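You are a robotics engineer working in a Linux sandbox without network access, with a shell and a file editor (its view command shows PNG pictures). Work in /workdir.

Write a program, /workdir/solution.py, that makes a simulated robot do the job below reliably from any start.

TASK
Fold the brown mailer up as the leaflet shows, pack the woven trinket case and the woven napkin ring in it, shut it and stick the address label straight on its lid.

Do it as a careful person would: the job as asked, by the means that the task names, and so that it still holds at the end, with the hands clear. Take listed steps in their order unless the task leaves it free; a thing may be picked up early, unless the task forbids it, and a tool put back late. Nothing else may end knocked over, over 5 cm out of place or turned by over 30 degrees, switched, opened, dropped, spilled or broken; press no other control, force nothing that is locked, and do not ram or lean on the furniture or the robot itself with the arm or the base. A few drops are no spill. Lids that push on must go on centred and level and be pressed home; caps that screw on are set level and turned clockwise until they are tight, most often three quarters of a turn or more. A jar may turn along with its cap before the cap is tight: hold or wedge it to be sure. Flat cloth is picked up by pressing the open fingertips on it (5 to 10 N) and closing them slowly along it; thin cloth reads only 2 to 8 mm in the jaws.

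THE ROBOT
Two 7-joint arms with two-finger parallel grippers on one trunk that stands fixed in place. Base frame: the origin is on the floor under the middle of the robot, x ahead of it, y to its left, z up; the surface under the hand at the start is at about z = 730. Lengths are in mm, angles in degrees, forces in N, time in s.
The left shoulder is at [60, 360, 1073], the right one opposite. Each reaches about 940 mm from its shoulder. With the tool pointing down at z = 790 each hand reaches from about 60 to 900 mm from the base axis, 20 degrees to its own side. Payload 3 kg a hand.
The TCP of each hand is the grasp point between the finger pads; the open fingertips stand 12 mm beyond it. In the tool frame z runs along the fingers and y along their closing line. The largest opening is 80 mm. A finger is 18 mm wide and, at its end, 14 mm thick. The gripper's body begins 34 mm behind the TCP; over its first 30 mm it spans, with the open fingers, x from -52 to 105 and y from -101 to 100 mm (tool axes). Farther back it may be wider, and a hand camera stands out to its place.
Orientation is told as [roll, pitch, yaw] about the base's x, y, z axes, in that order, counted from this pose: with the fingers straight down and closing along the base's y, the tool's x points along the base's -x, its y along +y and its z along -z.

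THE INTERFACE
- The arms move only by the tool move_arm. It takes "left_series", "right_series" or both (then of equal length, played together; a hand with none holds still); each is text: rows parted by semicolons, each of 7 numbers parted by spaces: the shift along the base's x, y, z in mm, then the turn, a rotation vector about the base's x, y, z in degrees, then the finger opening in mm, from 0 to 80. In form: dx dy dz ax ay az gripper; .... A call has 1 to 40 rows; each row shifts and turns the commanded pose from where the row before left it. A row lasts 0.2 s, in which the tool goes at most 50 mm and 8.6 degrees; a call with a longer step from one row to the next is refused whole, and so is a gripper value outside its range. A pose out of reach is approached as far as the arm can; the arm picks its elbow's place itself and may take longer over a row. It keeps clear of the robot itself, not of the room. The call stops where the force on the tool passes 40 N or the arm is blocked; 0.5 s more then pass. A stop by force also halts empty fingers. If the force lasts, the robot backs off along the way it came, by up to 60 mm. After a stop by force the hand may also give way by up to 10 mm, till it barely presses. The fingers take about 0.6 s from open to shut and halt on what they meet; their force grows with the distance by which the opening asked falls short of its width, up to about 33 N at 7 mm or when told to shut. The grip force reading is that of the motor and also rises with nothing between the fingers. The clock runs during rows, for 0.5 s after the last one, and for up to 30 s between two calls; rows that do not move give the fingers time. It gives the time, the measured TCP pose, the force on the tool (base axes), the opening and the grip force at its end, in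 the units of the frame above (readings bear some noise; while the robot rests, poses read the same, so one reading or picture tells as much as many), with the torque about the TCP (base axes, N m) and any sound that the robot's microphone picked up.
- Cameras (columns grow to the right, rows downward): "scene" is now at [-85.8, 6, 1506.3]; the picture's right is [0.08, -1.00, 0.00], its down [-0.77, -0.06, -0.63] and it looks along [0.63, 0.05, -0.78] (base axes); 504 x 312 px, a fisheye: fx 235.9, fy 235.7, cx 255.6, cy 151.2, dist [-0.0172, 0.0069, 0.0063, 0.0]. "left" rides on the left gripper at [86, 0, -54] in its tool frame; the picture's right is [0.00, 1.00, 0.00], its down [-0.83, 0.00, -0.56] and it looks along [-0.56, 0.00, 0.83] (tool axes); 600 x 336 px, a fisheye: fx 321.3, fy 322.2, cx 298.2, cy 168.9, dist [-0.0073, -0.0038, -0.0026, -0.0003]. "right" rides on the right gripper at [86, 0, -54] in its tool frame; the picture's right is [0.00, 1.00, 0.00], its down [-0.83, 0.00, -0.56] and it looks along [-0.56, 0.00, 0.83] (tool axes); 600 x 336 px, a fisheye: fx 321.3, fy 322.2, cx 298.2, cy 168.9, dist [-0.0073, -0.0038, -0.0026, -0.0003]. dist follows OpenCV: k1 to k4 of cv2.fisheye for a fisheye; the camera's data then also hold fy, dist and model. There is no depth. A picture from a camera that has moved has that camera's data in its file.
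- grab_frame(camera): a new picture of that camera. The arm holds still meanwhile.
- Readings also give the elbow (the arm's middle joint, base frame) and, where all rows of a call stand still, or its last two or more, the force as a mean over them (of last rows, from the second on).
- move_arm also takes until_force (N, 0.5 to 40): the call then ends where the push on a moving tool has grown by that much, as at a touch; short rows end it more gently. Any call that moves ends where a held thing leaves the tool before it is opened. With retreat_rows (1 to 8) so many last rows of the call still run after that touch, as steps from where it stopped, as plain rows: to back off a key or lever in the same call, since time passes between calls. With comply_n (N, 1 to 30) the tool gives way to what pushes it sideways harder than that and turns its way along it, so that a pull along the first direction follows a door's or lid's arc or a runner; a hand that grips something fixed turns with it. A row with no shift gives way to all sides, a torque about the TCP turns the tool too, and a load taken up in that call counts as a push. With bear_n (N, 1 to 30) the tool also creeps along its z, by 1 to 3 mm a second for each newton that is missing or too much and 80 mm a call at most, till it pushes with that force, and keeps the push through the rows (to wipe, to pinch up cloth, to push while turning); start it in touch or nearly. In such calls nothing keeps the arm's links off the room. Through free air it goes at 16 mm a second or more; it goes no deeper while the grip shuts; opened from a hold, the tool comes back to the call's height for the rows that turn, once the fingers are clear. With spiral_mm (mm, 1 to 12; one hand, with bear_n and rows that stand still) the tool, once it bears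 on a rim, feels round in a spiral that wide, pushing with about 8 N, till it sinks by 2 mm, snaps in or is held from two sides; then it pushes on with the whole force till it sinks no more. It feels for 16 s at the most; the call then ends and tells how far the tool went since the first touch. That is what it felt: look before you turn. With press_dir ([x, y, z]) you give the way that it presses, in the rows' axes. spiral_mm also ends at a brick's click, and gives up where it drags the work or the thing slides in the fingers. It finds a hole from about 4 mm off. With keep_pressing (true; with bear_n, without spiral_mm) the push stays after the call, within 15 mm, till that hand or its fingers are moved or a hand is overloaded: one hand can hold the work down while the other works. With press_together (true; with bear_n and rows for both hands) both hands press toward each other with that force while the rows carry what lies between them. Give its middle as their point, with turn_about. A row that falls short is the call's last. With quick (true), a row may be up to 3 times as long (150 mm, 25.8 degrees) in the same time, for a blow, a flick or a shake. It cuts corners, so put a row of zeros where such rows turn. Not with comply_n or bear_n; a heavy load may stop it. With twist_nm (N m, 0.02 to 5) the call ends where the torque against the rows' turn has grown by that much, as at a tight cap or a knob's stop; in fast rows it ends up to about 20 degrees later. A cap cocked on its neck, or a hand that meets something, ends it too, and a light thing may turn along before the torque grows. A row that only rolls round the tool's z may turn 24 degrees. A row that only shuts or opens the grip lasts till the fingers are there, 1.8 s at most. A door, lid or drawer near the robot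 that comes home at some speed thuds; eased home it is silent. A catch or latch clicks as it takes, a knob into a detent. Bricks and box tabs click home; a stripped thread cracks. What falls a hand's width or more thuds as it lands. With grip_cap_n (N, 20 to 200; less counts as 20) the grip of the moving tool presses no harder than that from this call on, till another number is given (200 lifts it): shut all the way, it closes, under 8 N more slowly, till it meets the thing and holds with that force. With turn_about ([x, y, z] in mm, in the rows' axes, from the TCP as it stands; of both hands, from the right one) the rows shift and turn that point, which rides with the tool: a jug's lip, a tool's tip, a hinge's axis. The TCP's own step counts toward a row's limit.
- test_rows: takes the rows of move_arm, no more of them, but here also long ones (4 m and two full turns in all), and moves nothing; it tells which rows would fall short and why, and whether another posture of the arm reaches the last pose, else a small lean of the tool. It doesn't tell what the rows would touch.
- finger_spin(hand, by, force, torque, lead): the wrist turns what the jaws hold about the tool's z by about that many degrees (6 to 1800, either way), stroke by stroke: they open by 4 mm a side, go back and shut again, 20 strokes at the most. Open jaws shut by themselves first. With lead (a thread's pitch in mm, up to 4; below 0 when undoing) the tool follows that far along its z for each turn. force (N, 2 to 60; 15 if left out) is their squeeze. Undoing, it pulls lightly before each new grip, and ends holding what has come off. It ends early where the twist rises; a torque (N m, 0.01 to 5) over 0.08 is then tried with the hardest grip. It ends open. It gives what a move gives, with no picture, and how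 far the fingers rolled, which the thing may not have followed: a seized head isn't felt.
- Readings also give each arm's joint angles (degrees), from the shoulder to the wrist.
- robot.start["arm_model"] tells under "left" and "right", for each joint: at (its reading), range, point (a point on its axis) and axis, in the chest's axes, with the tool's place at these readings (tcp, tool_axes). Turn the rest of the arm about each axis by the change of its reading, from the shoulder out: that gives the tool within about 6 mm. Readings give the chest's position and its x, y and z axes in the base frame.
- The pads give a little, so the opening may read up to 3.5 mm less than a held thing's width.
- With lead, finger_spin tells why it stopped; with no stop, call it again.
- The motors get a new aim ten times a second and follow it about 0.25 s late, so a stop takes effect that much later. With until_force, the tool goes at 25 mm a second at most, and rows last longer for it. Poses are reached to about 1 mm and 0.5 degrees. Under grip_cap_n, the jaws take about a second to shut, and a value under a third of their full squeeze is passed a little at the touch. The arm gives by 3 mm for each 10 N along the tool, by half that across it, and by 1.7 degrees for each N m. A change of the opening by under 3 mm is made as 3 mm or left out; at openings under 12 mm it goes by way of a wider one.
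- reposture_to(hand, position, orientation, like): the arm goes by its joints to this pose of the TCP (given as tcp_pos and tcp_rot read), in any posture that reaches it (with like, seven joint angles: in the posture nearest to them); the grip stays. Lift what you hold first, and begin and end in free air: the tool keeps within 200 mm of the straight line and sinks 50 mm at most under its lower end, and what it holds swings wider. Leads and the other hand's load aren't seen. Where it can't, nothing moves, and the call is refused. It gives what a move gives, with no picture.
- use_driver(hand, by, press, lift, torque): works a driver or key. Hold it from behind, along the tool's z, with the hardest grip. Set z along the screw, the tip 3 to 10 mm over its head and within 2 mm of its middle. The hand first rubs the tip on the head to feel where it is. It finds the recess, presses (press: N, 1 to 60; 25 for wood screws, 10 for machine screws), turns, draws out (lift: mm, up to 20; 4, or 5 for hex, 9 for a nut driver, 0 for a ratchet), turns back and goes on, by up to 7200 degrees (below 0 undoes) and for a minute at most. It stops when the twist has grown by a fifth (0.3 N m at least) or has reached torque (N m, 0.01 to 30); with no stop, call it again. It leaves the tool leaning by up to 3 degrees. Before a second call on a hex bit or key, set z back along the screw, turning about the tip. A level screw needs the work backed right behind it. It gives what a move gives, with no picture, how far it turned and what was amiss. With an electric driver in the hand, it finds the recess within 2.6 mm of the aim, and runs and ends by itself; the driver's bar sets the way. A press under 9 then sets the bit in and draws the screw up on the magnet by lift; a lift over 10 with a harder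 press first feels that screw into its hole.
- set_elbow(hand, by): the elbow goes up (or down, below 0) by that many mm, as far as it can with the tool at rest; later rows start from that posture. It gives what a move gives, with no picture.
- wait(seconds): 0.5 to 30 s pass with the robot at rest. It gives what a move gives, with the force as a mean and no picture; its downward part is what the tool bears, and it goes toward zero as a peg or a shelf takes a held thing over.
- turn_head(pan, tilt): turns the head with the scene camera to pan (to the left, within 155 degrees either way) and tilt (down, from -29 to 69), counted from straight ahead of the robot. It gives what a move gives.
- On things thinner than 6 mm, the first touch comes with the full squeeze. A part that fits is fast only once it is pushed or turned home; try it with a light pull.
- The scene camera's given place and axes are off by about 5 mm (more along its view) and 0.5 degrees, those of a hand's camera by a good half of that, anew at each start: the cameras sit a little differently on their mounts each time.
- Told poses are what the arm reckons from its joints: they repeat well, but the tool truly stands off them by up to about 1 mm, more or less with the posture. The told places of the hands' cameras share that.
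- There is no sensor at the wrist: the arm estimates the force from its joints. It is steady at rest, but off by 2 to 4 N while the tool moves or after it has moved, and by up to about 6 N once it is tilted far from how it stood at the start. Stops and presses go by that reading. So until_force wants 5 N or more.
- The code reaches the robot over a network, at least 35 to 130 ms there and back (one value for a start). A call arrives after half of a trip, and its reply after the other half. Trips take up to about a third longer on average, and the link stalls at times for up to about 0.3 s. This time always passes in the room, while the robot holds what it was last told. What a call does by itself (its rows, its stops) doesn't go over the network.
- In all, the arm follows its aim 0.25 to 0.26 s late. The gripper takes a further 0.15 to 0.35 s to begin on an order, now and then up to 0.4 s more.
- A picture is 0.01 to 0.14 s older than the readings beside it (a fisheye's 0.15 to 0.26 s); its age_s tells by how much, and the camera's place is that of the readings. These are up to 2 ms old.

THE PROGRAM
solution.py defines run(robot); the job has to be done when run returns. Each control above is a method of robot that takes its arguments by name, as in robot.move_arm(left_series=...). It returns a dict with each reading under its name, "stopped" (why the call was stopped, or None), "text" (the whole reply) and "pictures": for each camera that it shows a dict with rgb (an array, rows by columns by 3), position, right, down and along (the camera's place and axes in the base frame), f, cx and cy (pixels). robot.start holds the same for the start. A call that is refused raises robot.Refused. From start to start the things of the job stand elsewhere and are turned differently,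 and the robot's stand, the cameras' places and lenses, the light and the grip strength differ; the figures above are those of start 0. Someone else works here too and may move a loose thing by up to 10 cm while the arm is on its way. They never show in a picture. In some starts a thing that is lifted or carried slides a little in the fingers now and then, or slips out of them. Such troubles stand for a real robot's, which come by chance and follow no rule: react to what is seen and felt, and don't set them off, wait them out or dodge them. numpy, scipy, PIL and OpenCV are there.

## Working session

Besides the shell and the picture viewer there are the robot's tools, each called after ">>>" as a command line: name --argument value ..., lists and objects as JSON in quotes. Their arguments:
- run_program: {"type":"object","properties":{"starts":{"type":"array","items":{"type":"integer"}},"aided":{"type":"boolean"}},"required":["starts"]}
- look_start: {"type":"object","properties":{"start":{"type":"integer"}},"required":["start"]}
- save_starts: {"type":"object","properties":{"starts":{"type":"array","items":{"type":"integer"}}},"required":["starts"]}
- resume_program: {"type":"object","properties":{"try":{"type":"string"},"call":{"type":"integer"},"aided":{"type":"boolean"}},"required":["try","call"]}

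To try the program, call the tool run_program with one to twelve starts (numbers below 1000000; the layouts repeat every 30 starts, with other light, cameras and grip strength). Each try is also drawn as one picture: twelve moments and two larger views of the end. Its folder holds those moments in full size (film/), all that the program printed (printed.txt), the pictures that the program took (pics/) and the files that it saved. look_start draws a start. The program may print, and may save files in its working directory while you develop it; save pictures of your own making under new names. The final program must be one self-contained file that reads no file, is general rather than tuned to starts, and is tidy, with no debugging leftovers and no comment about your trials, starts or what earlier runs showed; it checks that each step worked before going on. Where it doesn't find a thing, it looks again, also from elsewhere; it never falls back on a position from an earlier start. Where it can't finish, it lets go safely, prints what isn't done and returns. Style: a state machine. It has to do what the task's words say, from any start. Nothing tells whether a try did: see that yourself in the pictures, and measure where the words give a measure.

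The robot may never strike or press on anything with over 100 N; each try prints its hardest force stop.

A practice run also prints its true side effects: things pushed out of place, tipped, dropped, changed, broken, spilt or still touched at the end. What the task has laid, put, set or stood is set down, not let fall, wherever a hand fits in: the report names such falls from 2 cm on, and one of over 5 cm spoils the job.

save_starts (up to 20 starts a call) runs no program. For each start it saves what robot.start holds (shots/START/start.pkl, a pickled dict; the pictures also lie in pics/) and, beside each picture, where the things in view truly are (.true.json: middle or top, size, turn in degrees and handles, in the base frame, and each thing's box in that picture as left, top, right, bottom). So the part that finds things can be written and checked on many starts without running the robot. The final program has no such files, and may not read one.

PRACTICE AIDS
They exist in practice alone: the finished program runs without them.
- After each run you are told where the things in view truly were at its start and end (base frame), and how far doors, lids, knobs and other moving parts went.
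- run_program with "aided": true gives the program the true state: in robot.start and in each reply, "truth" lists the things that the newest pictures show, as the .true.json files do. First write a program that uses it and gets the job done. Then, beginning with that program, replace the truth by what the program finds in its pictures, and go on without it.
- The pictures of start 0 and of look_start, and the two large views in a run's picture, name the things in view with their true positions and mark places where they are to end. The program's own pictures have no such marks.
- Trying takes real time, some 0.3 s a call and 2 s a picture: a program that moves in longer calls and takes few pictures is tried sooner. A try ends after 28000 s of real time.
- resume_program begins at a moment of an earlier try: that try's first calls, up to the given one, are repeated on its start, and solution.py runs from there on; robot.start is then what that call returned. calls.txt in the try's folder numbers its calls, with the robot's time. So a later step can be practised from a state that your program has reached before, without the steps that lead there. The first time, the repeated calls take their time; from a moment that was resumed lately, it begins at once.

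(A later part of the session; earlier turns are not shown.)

View /workdir/pics/m0.png

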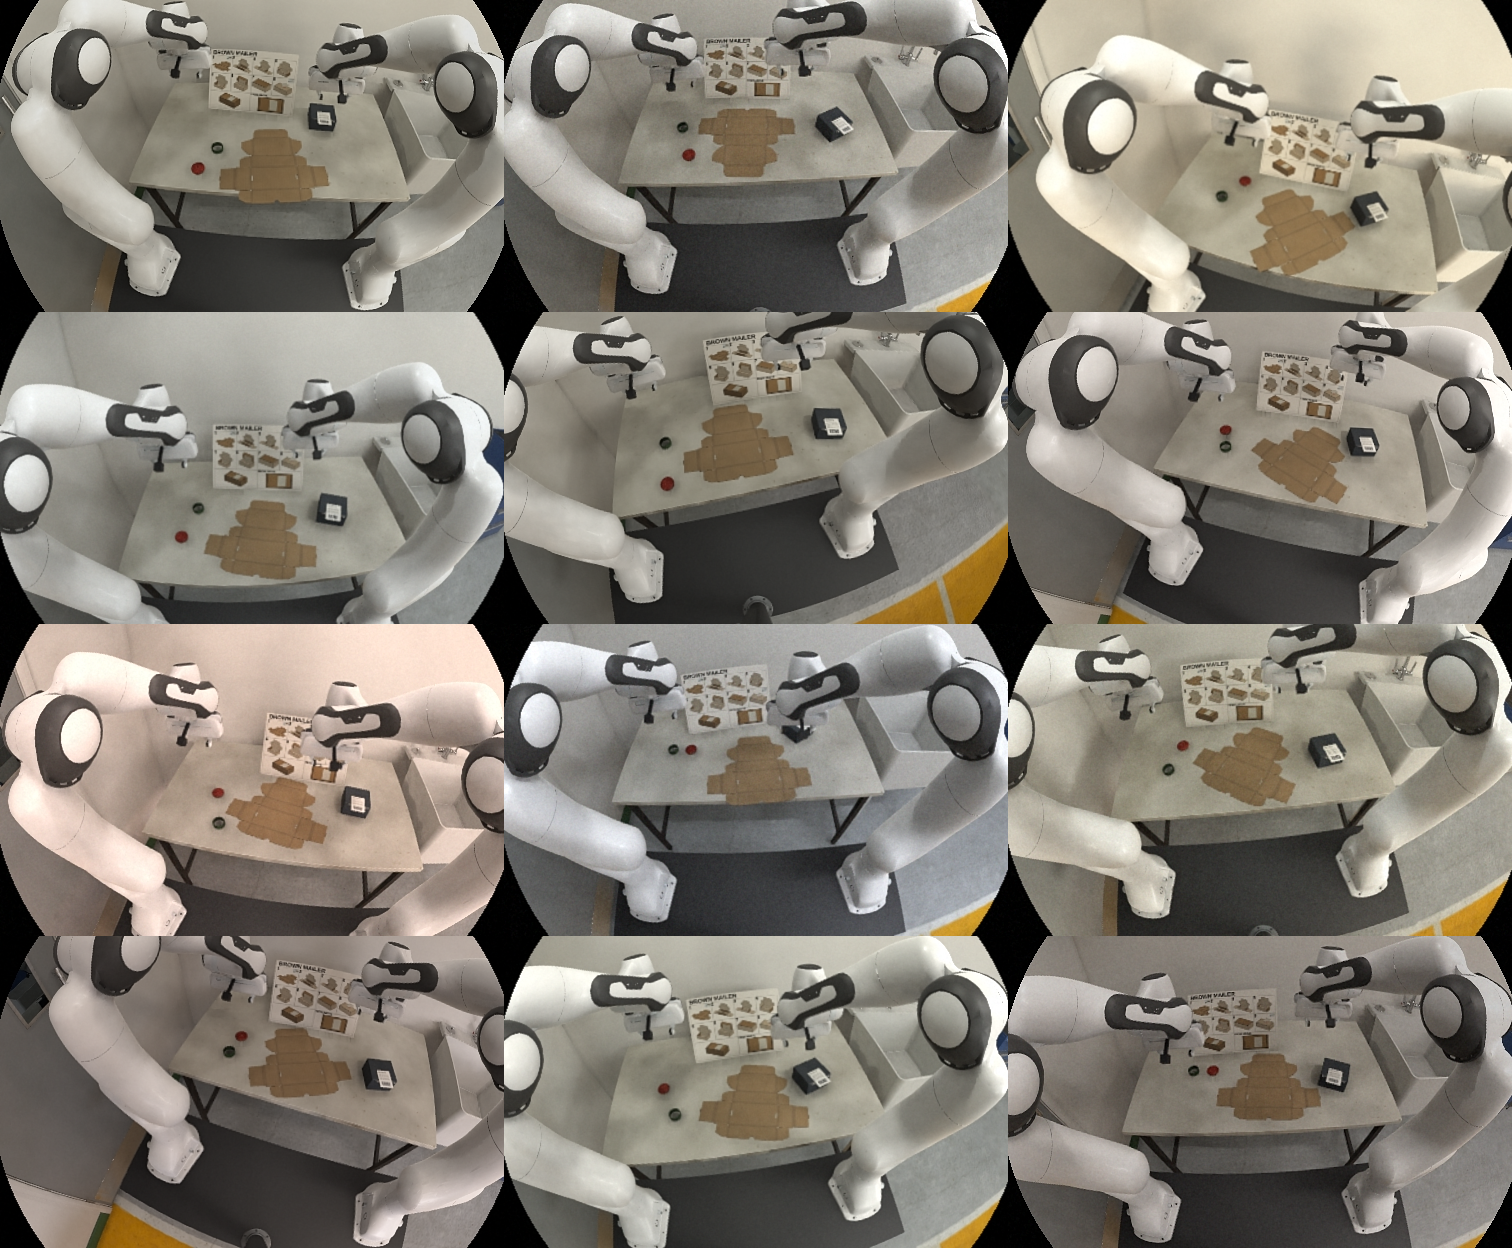

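View /workdir/pics/s0.png

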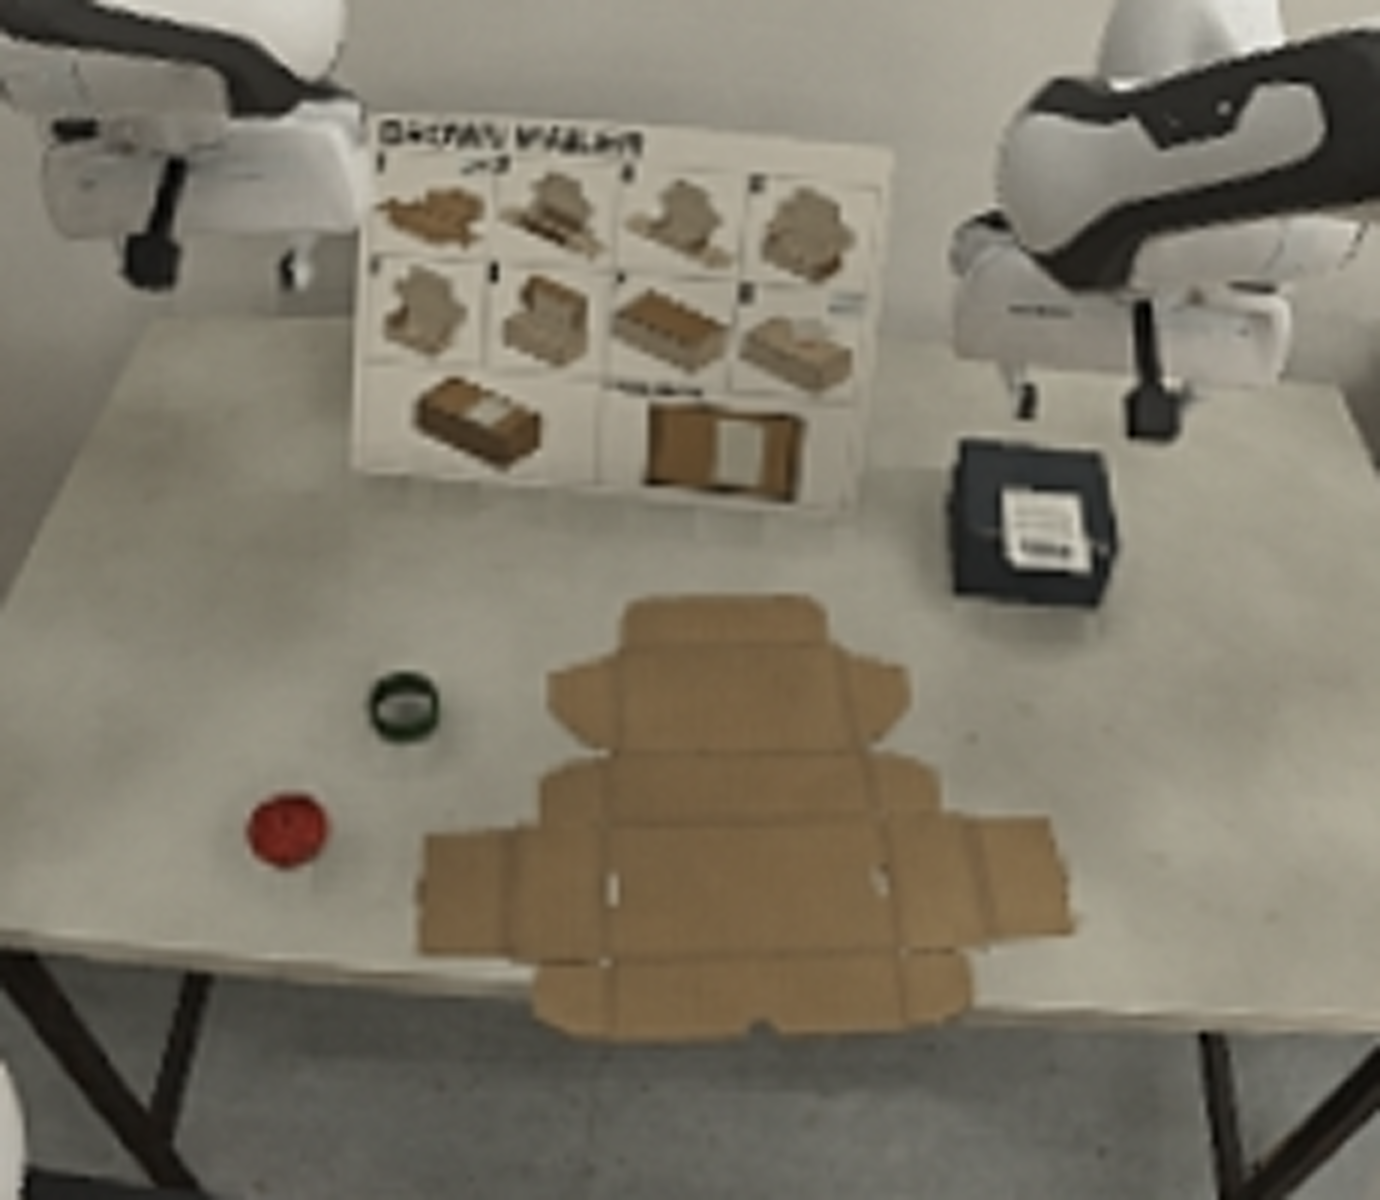

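View /workdir/pics/m1.png

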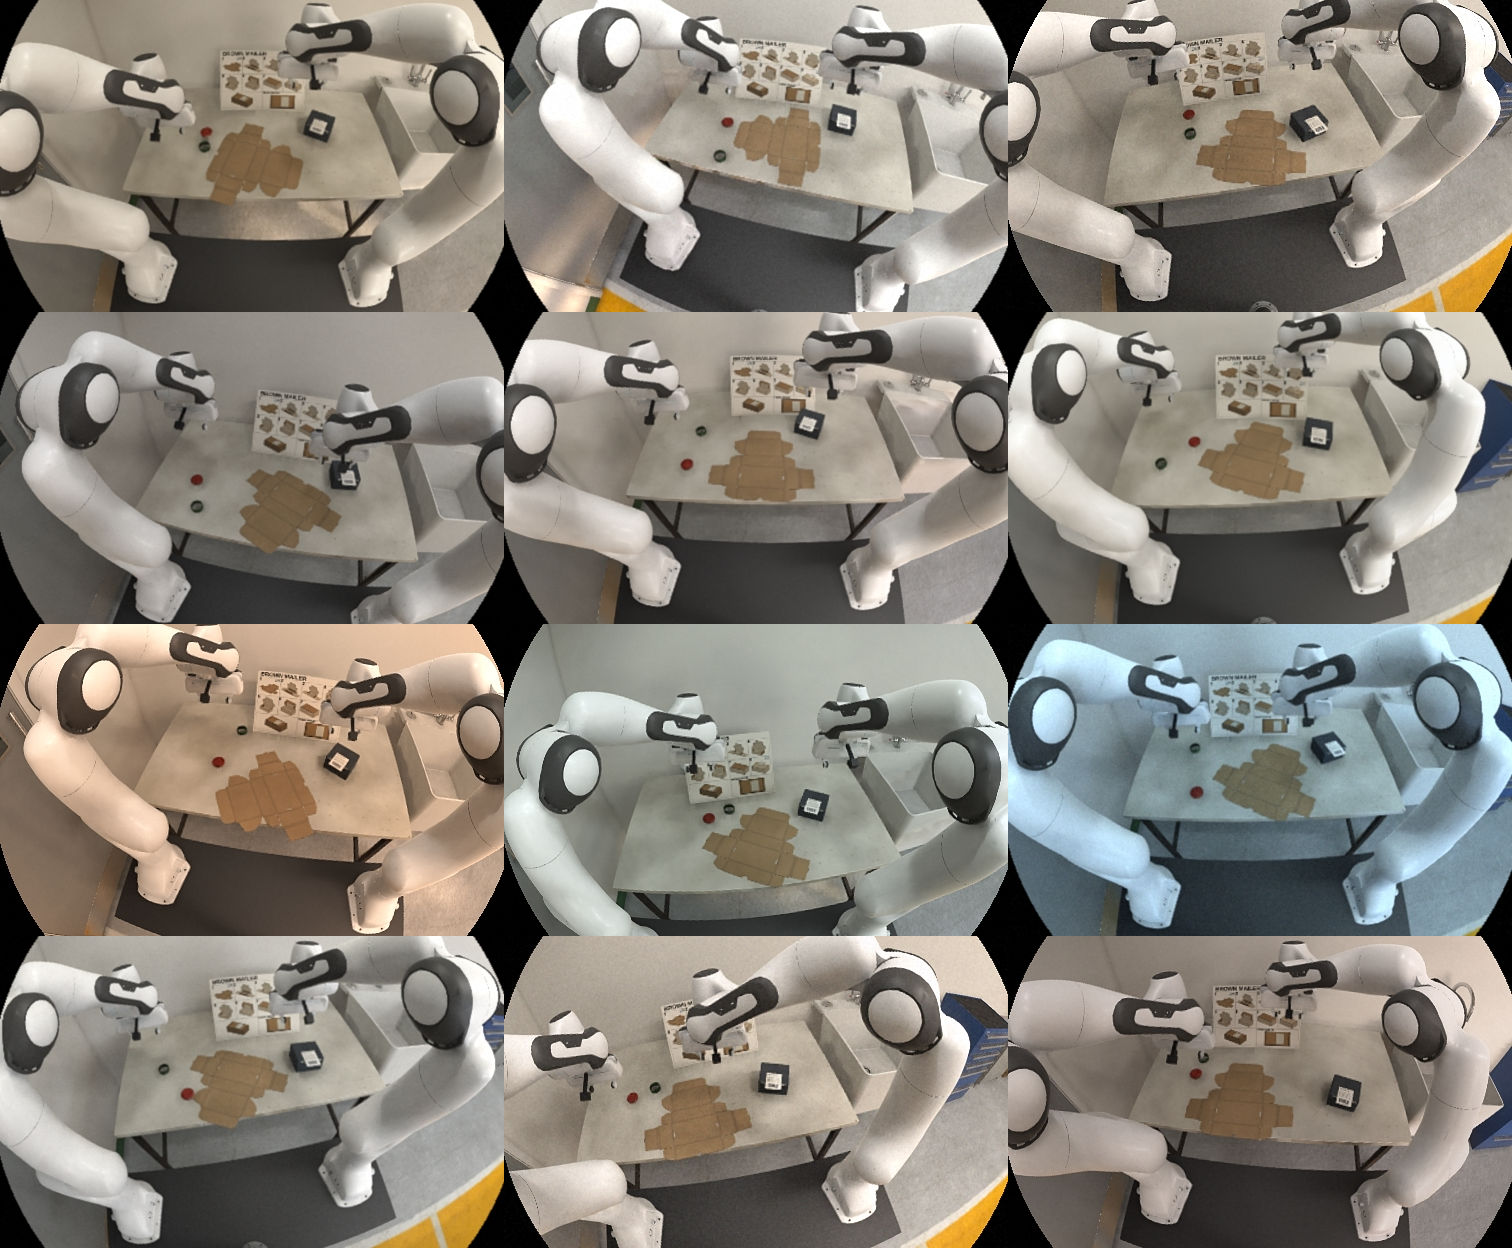

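View /workdir/pics/m2.png

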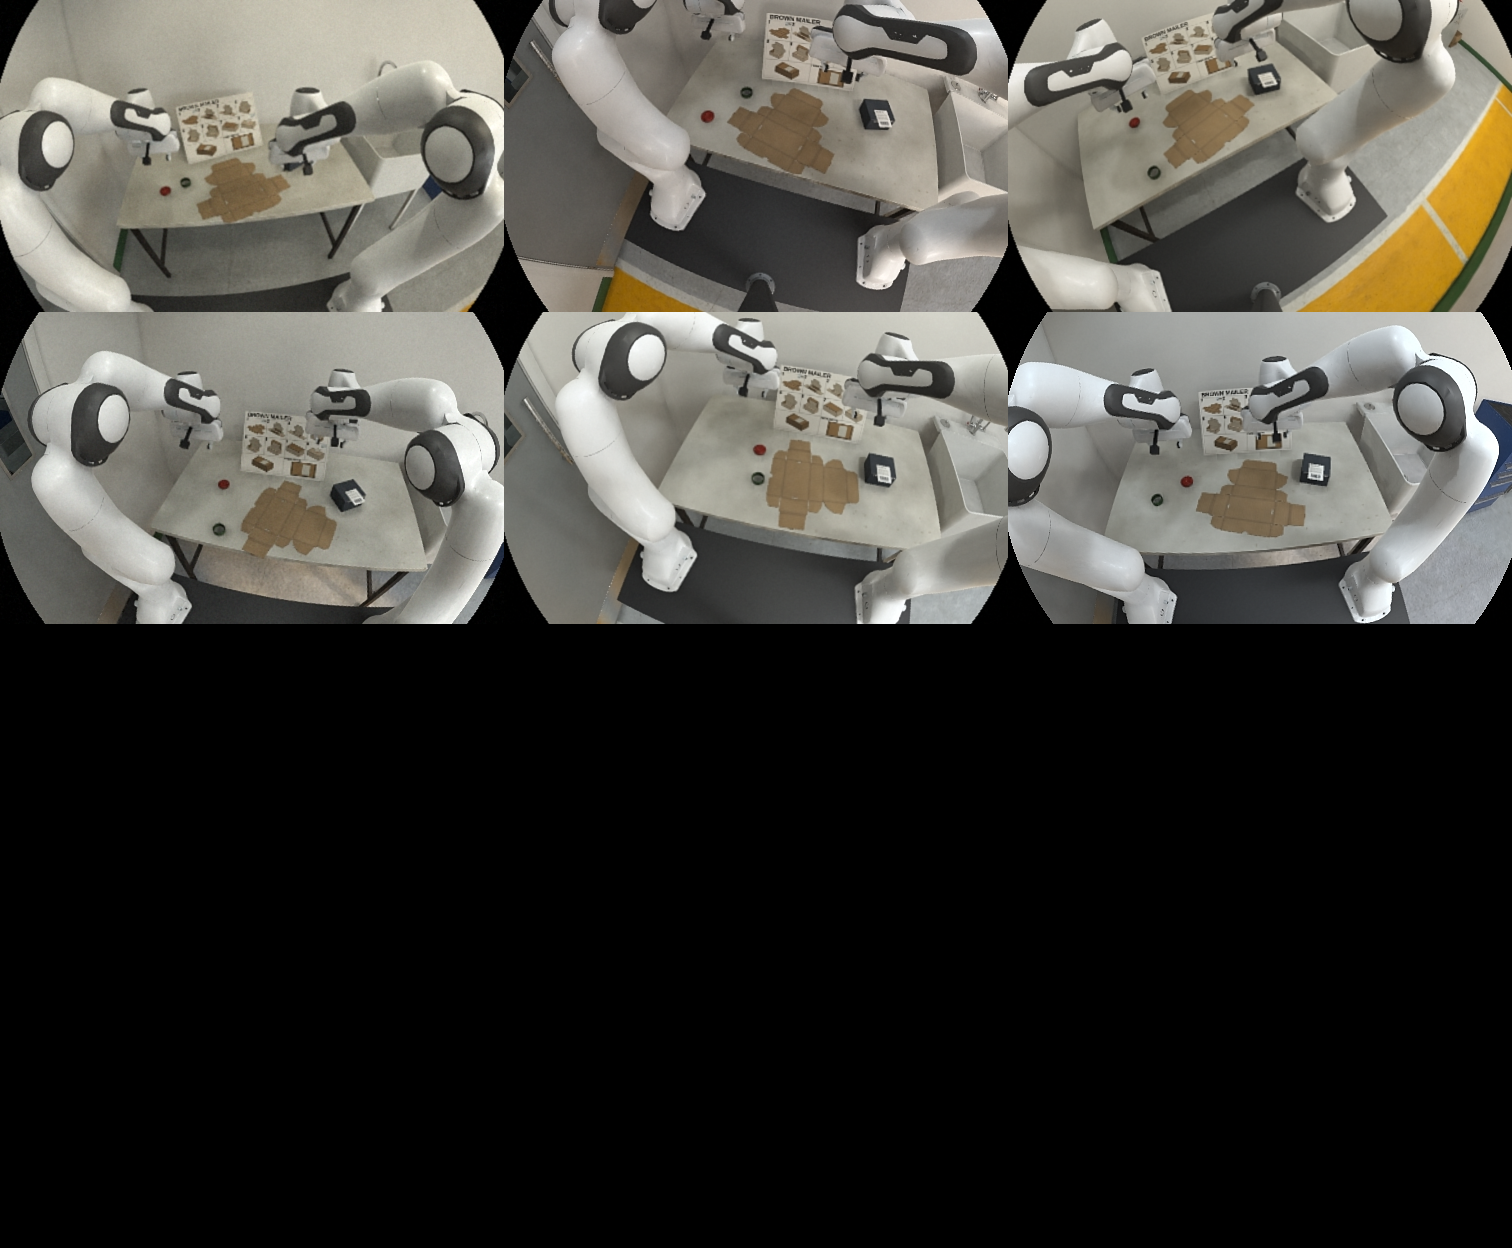

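```bash
mkdir -p /workdir/dev; cd /workdir/dev; cat > lib0.py <<'E'
import numpy as np, cv2, math, json, pickle, time
from scipy.spatial.transform import Rotation as Rot
R0=np.diag([-1.,1.,-1.])
def rpy(r=0,p=0,y=0): return Rot.from_euler('xyz',[r,p,y],degrees=True).as_matrix()@R0
def to_rpy(R): return Rot.from_matrix(R@R0.T).as_euler('xyz',degrees=True)
def rot(axis,deg):
    a=np.asarray(axis,float); return Rot.from_rotvec(a/np.linalg.norm(a)*math.radians(deg)).as_matrix()
def V(*a): return np.array(a,float)
class Bot:
    def __init__(s,robot):
        s.r=robot; s.last=robot.start
        s.p={};s.R={};s.g={}
        for h in('left','right'):
            s.sync(h); s.g[h]=min(80,max(0,s.last[h+'_finger_gap']))
    def sync(s,h):
        s.p[h]=np.array(s.last[h+'_tcp_pos'],float); s.R[h]=rpy(*s.last[h+'_tcp_rot'])
    def pos(s,h): return np.array(s.last[h+'_tcp_pos'],float)
    def force(s,h): return np.array(s.last[h+'_wrist_force'],float)
    def path(s,h,wps,step=45,ang=8):
        out=[];p,R,g=s.p[h],s.R[h],s.g[h]
        for w in wps:
            p1=p if w[0] is None else np.array(w[0],float); R1=R if len(w)<2 or w[1] is None else w[1]; g=g if len(w)<3 or w[2] is None else w[2]
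            rv=Rot.from_matrix(R1@R.T).as_rotvec()
            n=max(1,int(math.ceil(max(np.linalg.norm(p1-p)/step,np.degrees(np.linalg.norm(rv))/ang))))
            for i in range(1,n+1): out.append((p+(p1-p)*i/n,Rot.from_rotvec(rv*i/n).as_matrix()@R,g))
            p,R=p1,R1
        return out
    def play(s,paths,verbose=True,**kw):
        n=max(len(v) for v in paths.values())
        paths={h:v+[v[-1]]*(n-len(v)) for h,v in paths.items()}
        for k in range(0,n,40):
            args={}
            for h,v in paths.items():
                rows=[]
                for p,R,g in v[k:k+40]:
                    d=p-s.p[h]; a=Rot.from_matrix(R@s.R[h].T).as_rotvec(degrees=True)
                    rows.append(' '.join('%.3f'%x for x in [*d,*a,g])); s.p[h],s.R[h],s.g[h]=p,R,g
                args[h+'_series']='; '.join(rows)
            s.last=s.r.move_arm(**args,**kw)
            if verbose:
                for h in paths: print('  t%.1f %s cmd %s pos %s rot %s F %s gap %s stop %s'%(s.last['clock'],h[0],np.round(s.p[h],1),s.last[h+'_tcp_pos'],s.last[h+'_tcp_rot'],s.last[h+'_wrist_force'],s.last[h+'_finger_gap'],s.last['stopped']))
            if s.last['stopped']:
                for h in paths: s.sync(h)
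                break
        return s.last
    def go(s,h,p=None,R=None,g=None,step=45,ang=8,**kw): return s.play({h:s.path(h,[(p,R,g)],step,ang)},**kw)
    def pic(s,cam):
        s.last=s.r.grab_frame(camera=cam); return s.last['pictures'][cam]
CAM=V(86,0,-54)
E
cat > e1.py <<'E'
def run(robot):
    import os
    print(os.getcwd(), os.listdir('.'), os.path.exists('/workdir/dev'))
    b=Bot(robot)
    print(json.dumps(robot.start.get('truth'))[:300])
    def look(h,cpos,r,p,y):
        R=rpy(r,p,y); b.go(h,np.array(cpos)-R@CAM,R); 
        print(list(b.last.keys()), list(b.last['pictures'].keys()) if b.last.get('pictures') else None)
        return b.pic(h)
    look('right',[560,-110,1060],0,-25,0)
    print(b.last['text'])
    look('right',[640,-110,1020],0,-30,0)
    look('right',[640,60,1020],0,-30,0)
    look('right',[620,60,930],0,-30,0)
    look('right',[620,-110,930],0,-30,0)
    look('right',[470,-30,1080],0,34,0)
    look('right',[420,-30,930],0,34,0)
    look('right',[420,-150,900],0,34,0)
    look('right',[580,-100,900],0,34,0)
    look('right',[500,-240,900],0,-15,0)
    look('left',[440,240,900],0,20,0)
E
cat lib0.py e1.py > ../solution.py
```

```text
(no output)
```

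>>> run_program --starts '[0]' --aided true

```text
start 0: the program ran to its end; ended at 17 s after 22 calls; force stops 0; side effects: none; picture: runs/003_start0/film.png
truly, at the start (base frame, mm): brown mailer middle [410.0, -30.0, 731.0], turned -84.0 degrees; woven trinket case middle [421.0, 275.0, 741.0], turned -167.0 degrees; brown mailer inside top [414.0, -30.0, 733.0], turned -84.0 degrees; woven napkin ring middle [534.0, 216.0, 740.0], turned 26.0 degrees; address label middle [689.0, -242.0, 805.0], turned -92.0 degrees; label feeder middle [732.0, -243.0, 767.0], turned -92.0 degrees; brown mailer right lid wing middle [578.0, -116.0, 731.0], turned to 0.0 degrees (shut 90.0, open 0.0); brown mailer right back ear middle [499.0, -134.0, 731.0], turned to 0.0 degrees (shut 90.0, open 0.0); brown mailer right inner wall middle [429.0, -214.0, 731.0], turned to -0.0 degrees (shut 90.0, open 0.0); brown mailer right wall top middle [425.0, -183.0, 731.0], turned to -0.0 degrees (shut 90.0, open 0.0); brown mailer right outer wall middle [422.0, -152.0, 731.0], turned to -0.0 degrees (shut 90.0, open 0.0); brown mailer lid middle [567.0, -14.0, 731.0], turned to -0.0 degrees (shut 90.0, open 0.0); brown mailer tuck flap middle [642.0, -6.0, 731.0], turned to -0.0 degrees (shut 90.0, open 0.0); brown mailer back wall middle [489.0, -22.0, 731.0], turned to -0.0 degrees (shut 90.0, open 0.0); brown mailer right front ear middle [343.0, -150.0, 731.0], turned to -0.0 degrees (shut 90.0, open 0.0); brown mailer left lid wing middle [557.0, 88.0, 731.0], turned to 0.0 degrees (shut 90.0, open 0.0)
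truly, at the end (base frame, mm): brown mailer middle [410.0, -30.0, 731.0], turned -84.0 degrees; woven trinket case middle [421.0, 275.0, 741.0], turned -167.0 degrees; brown mailer inside top [414.0, -30.0, 733.0], turned -84.0 degrees; woven napkin ring middle [539.0, 263.0, 741.0], turned 21.0 degrees; address label middle [689.0, -242.0, 805.0], turned -92.0 degrees; brown mailer left inner wall middle [391.0, 153.0, 731.0], turned to -0.0 degrees (shut 90.0, open 0.0); label feeder middle [732.0, -243.0, 767.0], turned -92.0 degrees; brown mailer left back ear middle [476.0, 89.0, 731.0], turned to 0.0 degrees (shut 90.0, open 0.0); brown mailer left wall top middle [394.0, 123.0, 731.0], turned to -0.0 degrees (shut 90.0, open 0.0); brown mailer left lid wing middle [557.0, 88.0, 731.0], turned to 0.0 degrees (shut 90.0, open 0.0); brown mailer right lid wing middle [578.0, -116.0, 731.0], turned to 0.0 degrees (shut 90.0, open 0.0); brown mailer right back ear middle [499.0, -134.0, 731.0], turned to 0.0 degrees (shut 90.0, open 0.0); brown mailer left outer wall middle [397.0, 91.0, 731.0], turned to -0.0 degrees (shut 90.0, open 0.0); brown mailer right inner wall middle [429.0, -214.0, 731.0], turned to -0.0 degrees (shut 90.0, open 0.0); brown mailer right wall top middle [425.0, -183.0, 731.0], turned to -0.0 degrees (shut 90.0, open 0.0); brown mailer right outer wall middle [422.0, -152.0, 731.0], turned to -0.0 degrees (shut 90.0, open 0.0)
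truly, parts that move: brown mailer right lid wing turns from 90 (shut) to 0 (open) degrees: 0 at the start, 0 to 0 on the way, 0 at the end; brown mailer right back ear turns from 90 (shut) to 0 (open) degrees: 0 at the start, 0 to 0 on the way, 0 at the end; brown mailer right inner wall turns from 90 (shut) to 0 (open) degrees: -0 at the start, -0 to -0 on the way, -0 at the end; brown mailer right wall top turns from 90 (shut) to 0 (open) degrees: -0 at the start, -0 to -0 on the way, -0 at the end; brown mailer right outer wall turns from 90 (shut) to 0 (open) degrees: -0 at the start, -0 to -0 on the way, -0 at the end; brown mailer lid turns from 90 (shut) to 0 (open) degrees: -0 at the start, -0 to -0 on the way, -0 at the end; brown mailer tuck flap turns from 90 (shut) to 0 (open) degrees: -0 at the start, -0 to -0 on the way, -0 at the end; brown mailer back wall turns from 90 (shut) to 0 (open) degrees: -0 at the start, -0 to -0 on the way, -0 at the end
ce', 'right_torque', 'right_finger_gap', 'right_grasp_force', 'right_joint angles', 'right_elbow', "right joints allow a turn about the tool's z of", 'chest position', 'chest axes', 'head pan, tilt', 'truth', 'pictures'] None
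  t11.6 r cmd [ 461.1 -150.   807.1] pos [460.3, -150.0, 807.5] rot [0.2, 34.0, 0.0] F [0.6, 2.2, 0.2] gap 79.9 stop None
['stopped', 'text', 'clock', 'left_tcp_pos', 'left_tcp_rot', 'left_wrist_force', 'left_torque', 'left_finger_gap', 'left_grasp_force', 'left_joint angles', 'left_elbow', 'right_tcp_pos', 'right_tcp_rot', 'right_wrist_force', 'right_torque', 'right_finger_gap', 'right_grasp_force', 'right_joint angles', 'right_elbow', "right joints allow a turn about the tool's z of", 'chest position', 'chest axes', 'head pan, tilt', 'truth', 'pictures'] None
  t13.0 r cmd [ 621.1 -100.   807.1] pos [620.5, -99.7, 808.3] rot [-0.1, 34.1, -0.1] F [-2.3, 0.3, 0.2] gap 79.9 stop None
['stopped', 'text', 'clock', 'left_tcp_pos', 'left_tcp_rot', 'left_wrist_force', 'left_torque', 'left_finger_gap', 'left_grasp_force', 'left_joint angles', 'left_elbow', 'right_tcp_pos', 'right_tcp_rot', 'right_wrist_force', 'right_torque', 'right_finger_gap', 'right_grasp_force', 'right_joint angles', 'right_elbow', "right joints allow a turn about the tool's z of", 'chest position', 'chest axes', 'head pan, tilt', 'truth', 'pictures'] None
  t15.0 r cmd [ 597.  -240.   870.1] pos [596.5, -240.3, 870.8] rot [0.0, -15.3, -0.1] F [1.2, -0.1, -0.3] gap 79.9 stop None
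['stopped', 'text', 'clock', 'left_tcp_pos', 'left_tcp_rot', 'left_wrist_force', 'left_torque', 'left_finger_gap', 'left_grasp_force', 'left_joint angles', 'left_elbow', 'right_tcp_pos', 'right_tcp_rot', 'right_wrist_force', 'right_torque', 'right_finger_gap', 'right_grasp_force', 'right_joint angles', 'right_elbow', "right joints allow a turn about the tool's z of", 'chest position', 'chest axes', 'head pan, tilt', 'truth', 'pictures'] None
  t17.0 l cmd [502.3 240.  819.8] pos [502.1, 240.3, 819.4] rot [0.1, 20.0, 0.1] F [1.8, 0.8, -0.3] gap 79.9 stop None
['stopped', 'text', 'clock', 'left_tcp_pos', 'left_tcp_rot', 'left_wrist_force', 'left_torque', 'left_finger_gap', 'left_grasp_force', 'left_joint angles', 'left_elbow', 'right_tcp_pos', 'right_tcp_rot', 'right_wrist_force', 'right_torque', 'right_finger_gap', 'right_grasp_force', 'right_joint angles', 'right_elbow', "left joints allow a turn about the tool's z of", 'chest position', 'chest axes', 'head pan, tilt', 'truth', 'pictures'] None
```

```bash
cd /workdir/runs/003_start0; ls . pics film; head -c 2500 printed.txt; grep -n "allow" printed.txt | cut -c1-200 | head -4; head -30 calls.txt | cut -c1-200
```

```text
.:
calls.txt
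film
film.png
pics
printed.txt
solution.py

film:
00_0s.png
01_0s.png
02_5s.png
03_5s.png
04_5s.png
05_10s.png
06_10s.png
07_17s.png
08_17s.png
09_17s.png
10_17s.png
11_17s.png

pics:
000_left.json
000_left.png
000_right.json
000_right.png
000_scene.json
000_scene.png
002_right.json
002_right.png
004_right.json
004_right.png
006_right.json
006_right.png
009_right.json
009_right.png
011_right.json
011_right.png
013_right.json
013_right.png
016_right.json
016_right.png
018_right.json
018_right.png
020_right.json
020_right.png
022_right.json
022_right.png
025_left.json
025_left.png
/workdir/runs/003_start0 ['.link', 'solution.py', 'printed.txt', 'pics'] True
[{"name": "brown mailer", "centre": [410.0, -30.0, 731.0], "size": [186.0, 103.0, 3.0], "yaw": -84.0, "tilt": 0, "foot_top_z": [730.0, 733.0]}, {"name": "woven trinket case", "centre": [421.0, 275.0, 741.0], "size": [56.0, 56.0, 22.0], "yaw": -167.0, "tilt": 0, "foot_top_z": [730.0, 752.0]}, {"name"
  t1.4 r cmd [ 660.8 -110.  1047.4] pos [660.1, -109.8, 1048.1] rot [0.0, -24.7, -0.1] F [-1.3, -1.7, 1.5] gap 79.9 stop None
['stopped', 'text', 'clock', 'left_tcp_pos', 'left_tcp_rot', 'left_wrist_force', 'left_torque', 'left_finger_gap', 'left_grasp_force', 'left_joint angles', 'left_elbow', 'right_tcp_pos', 'right_tcp_rot', 'right_wrist_force', 'right_torque', 'right_finger_gap', 'right_grasp_force', 'right_joint angles', 'right_elbow', "right joints allow a turn about the tool's z of", 'chest position', 'chest axes', 'head pan, tilt', 'truth', 'pictures'] None
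taken
  t2.4 r cmd [ 741.5 -110.  1016.2] pos [741.6, -110.0, 1016.2] rot [0.0, -29.8, -0.1] F [-0.9, -2.7, 1.5] gap 79.9 stop None
['stopped', 'text', 'clock', 'left_tcp_pos', 'left_tcp_rot', 'left_wrist_force', 'left_torque', 'left_finger_gap', 'left_grasp_force', 'left_joint angles', 'left_elbow', 'right_tcp_pos', 'right_tcp_rot', 'right_wrist_force', 'right_torque', 'right_finger_gap', 'right_grasp_force', 'right_joint angles', 'right_elbow', "right joints allow a turn about the tool's z of", 'chest position', 'chest axes', 'head pan, tilt', 'truth', 'pictures'] None
  t3.8 r cmd [ 741.5   60.  1016.2] pos [741.0, 59.1, 1016.5] rot [-0.1, -29.9, -0.2] F [0.0, -0.5, 1.3] gap 79.9 stop None
['stopped', 'text', 'clock', 'left_tcp_pos', 'left_tcp_rot', 'left_wrist_force', 'left_torque', 'left_finger_gap', 'left_grasp_force', 'left_joint angles', 'left_elbow', 'right_tcp_pos', 'right_tcp_rot', 'right_wrist_force', 'right_torque', 'right_finger_gap', 'right_grasp_force', 'right_joint angles', 'right_elbow', "right joints allow a turn about the tool's z of", 'chest position', 'chest axes', 'head pan, tilt', 'truth', 'pictures'] None
  t5.0 r cmd [721.5  60.  926.2] pos [721.0, 60.9, 926.4] rot [0.2, -30.1, -0.2] F [-0.2, -0.5, 3.2] gap 79.9 stop None
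['stopped', 'text', 'clock', 'left_tcp_pos', 'left_tcp_rot', 'left_wrist_force', 'left_torque', 'left_finger_gap', 'left_grasp_force', 'left_joint angles', 'left_elbow', 'right_tcp_pos', 'right_tcp_rot', 'right_wrist_force', 'right_torque', 'right_finger_gap', 'right_grasp_force',4:['stopped', 'text', 'clock', 'left_tcp_pos', 'left_tcp_rot', 'left_wrist_force', 'left_torque', 'left_finger_gap', 'left_grasp_force', 'left_joint angles', 'left_elbow', 'right_tcp_pos', 'right_tcp_
7:['stopped', 'text', 'clock', 'left_tcp_pos', 'left_tcp_rot', 'left_wrist_force', 'left_torque', 'left_finger_gap', 'left_grasp_force', 'left_joint angles', 'left_elbow', 'right_tcp_pos', 'right_tcp_
9:['stopped', 'text', 'clock', 'left_tcp_pos', 'left_tcp_rot', 'left_wrist_force', 'left_torque', 'left_finger_gap', 'left_grasp_force', 'left_joint angles', 'left_elbow', 'right_tcp_pos', 'right_tcp_
11:['stopped', 'text', 'clock', 'left_tcp_pos', 'left_tcp_rot', 'left_wrist_force', 'left_torque', 'left_finger_gap', 'left_grasp_force', 'left_joint angles', 'left_elbow', 'right_tcp_pos', 'right_tcp
1 1.4 s move_arm
2 1.4 s grab_frame
3 2.4 s move_arm
4 2.5 s grab_frame
5 3.8 s move_arm
6 3.9 s grab_frame
7 5.0 s move_arm
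8 5.1 s grab_frame
9 6.5 s move_arm
10 6.5 s grab_frame
11 8.9 s move_arm
12 9.0 s grab_frame
13 10.3 s move_arm
14 10.4 s grab_frame
15 11.6 s move_arm
16 11.6 s grab_frame
17 13.0 s move_arm
18 13.1 s grab_frame
19 15.0 s move_arm
20 15.1 s grab_frame
21 17.0 s move_arm
22 17.1 s grab_frame
```

View /workdir/runs/003_start0/film.png

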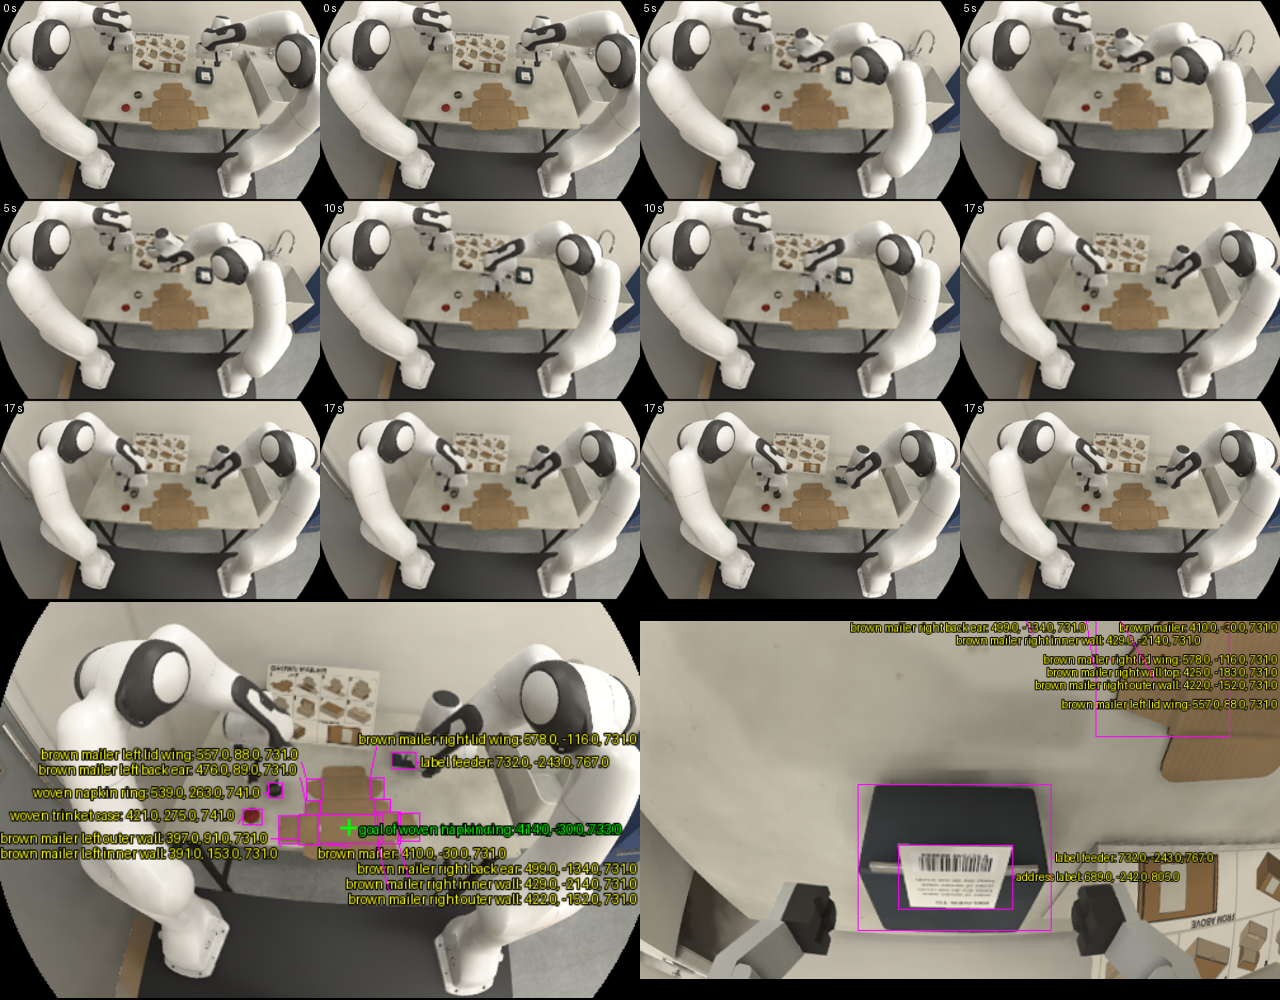

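```bash
cd /workdir; cat > dev/mont.py <<'E'
import sys,cv2,numpy as np,glob,os
# usage: mont.py out scale cols files...
def mont(out,files,scale=1.0,cols=2,flip=True):
    ims=[]
    for f in files:
        im=cv2.imread(f)
        if flip and 'scene' not in f and 'film' not in f: im=im[::-1,::-1].copy()
        im=cv2.resize(im,None,fx=scale,fy=scale,interpolation=cv2.INTER_CUBIC if scale>1 else cv2.INTER_AREA)
        cv2.putText(im,os.path.basename(f)[:-4],(3,14),0,0.5,(0,255,255),1)
        ims.append(im)
    H=max(i.shape[0] for i in ims);W=max(i.shape[1] for i in ims)
    ims=[np.pad(i,((0,H-i.shape[0]),(0,W-i.shape[1]),(0,0))) for i in ims]
    while len(ims)%cols: ims.append(ims[0]*0)
    cv2.imwrite(out,np.vstack([np.hstack(ims[r:r+cols]) for r in range(0,len(ims),cols)]))
if __name__=='__main__': mont(sys.argv[1],sys.argv[4:],float(sys.argv[2]),int(sys.argv[3]))
E
P=runs/003_start0/pics; python3 dev/mont.py pics/a.png 1.6 2 $P/004_right.png $P/006_right.png $P/009_right.png $P/011_right.png;  python3 dev/mont.py pics/b.png 1.4 2 $P/013_right.png $P/016_right.png $P/018_right.png $P/020_right.png $P/022_right.png $P/025_left.png
```

```text
(no output)
```

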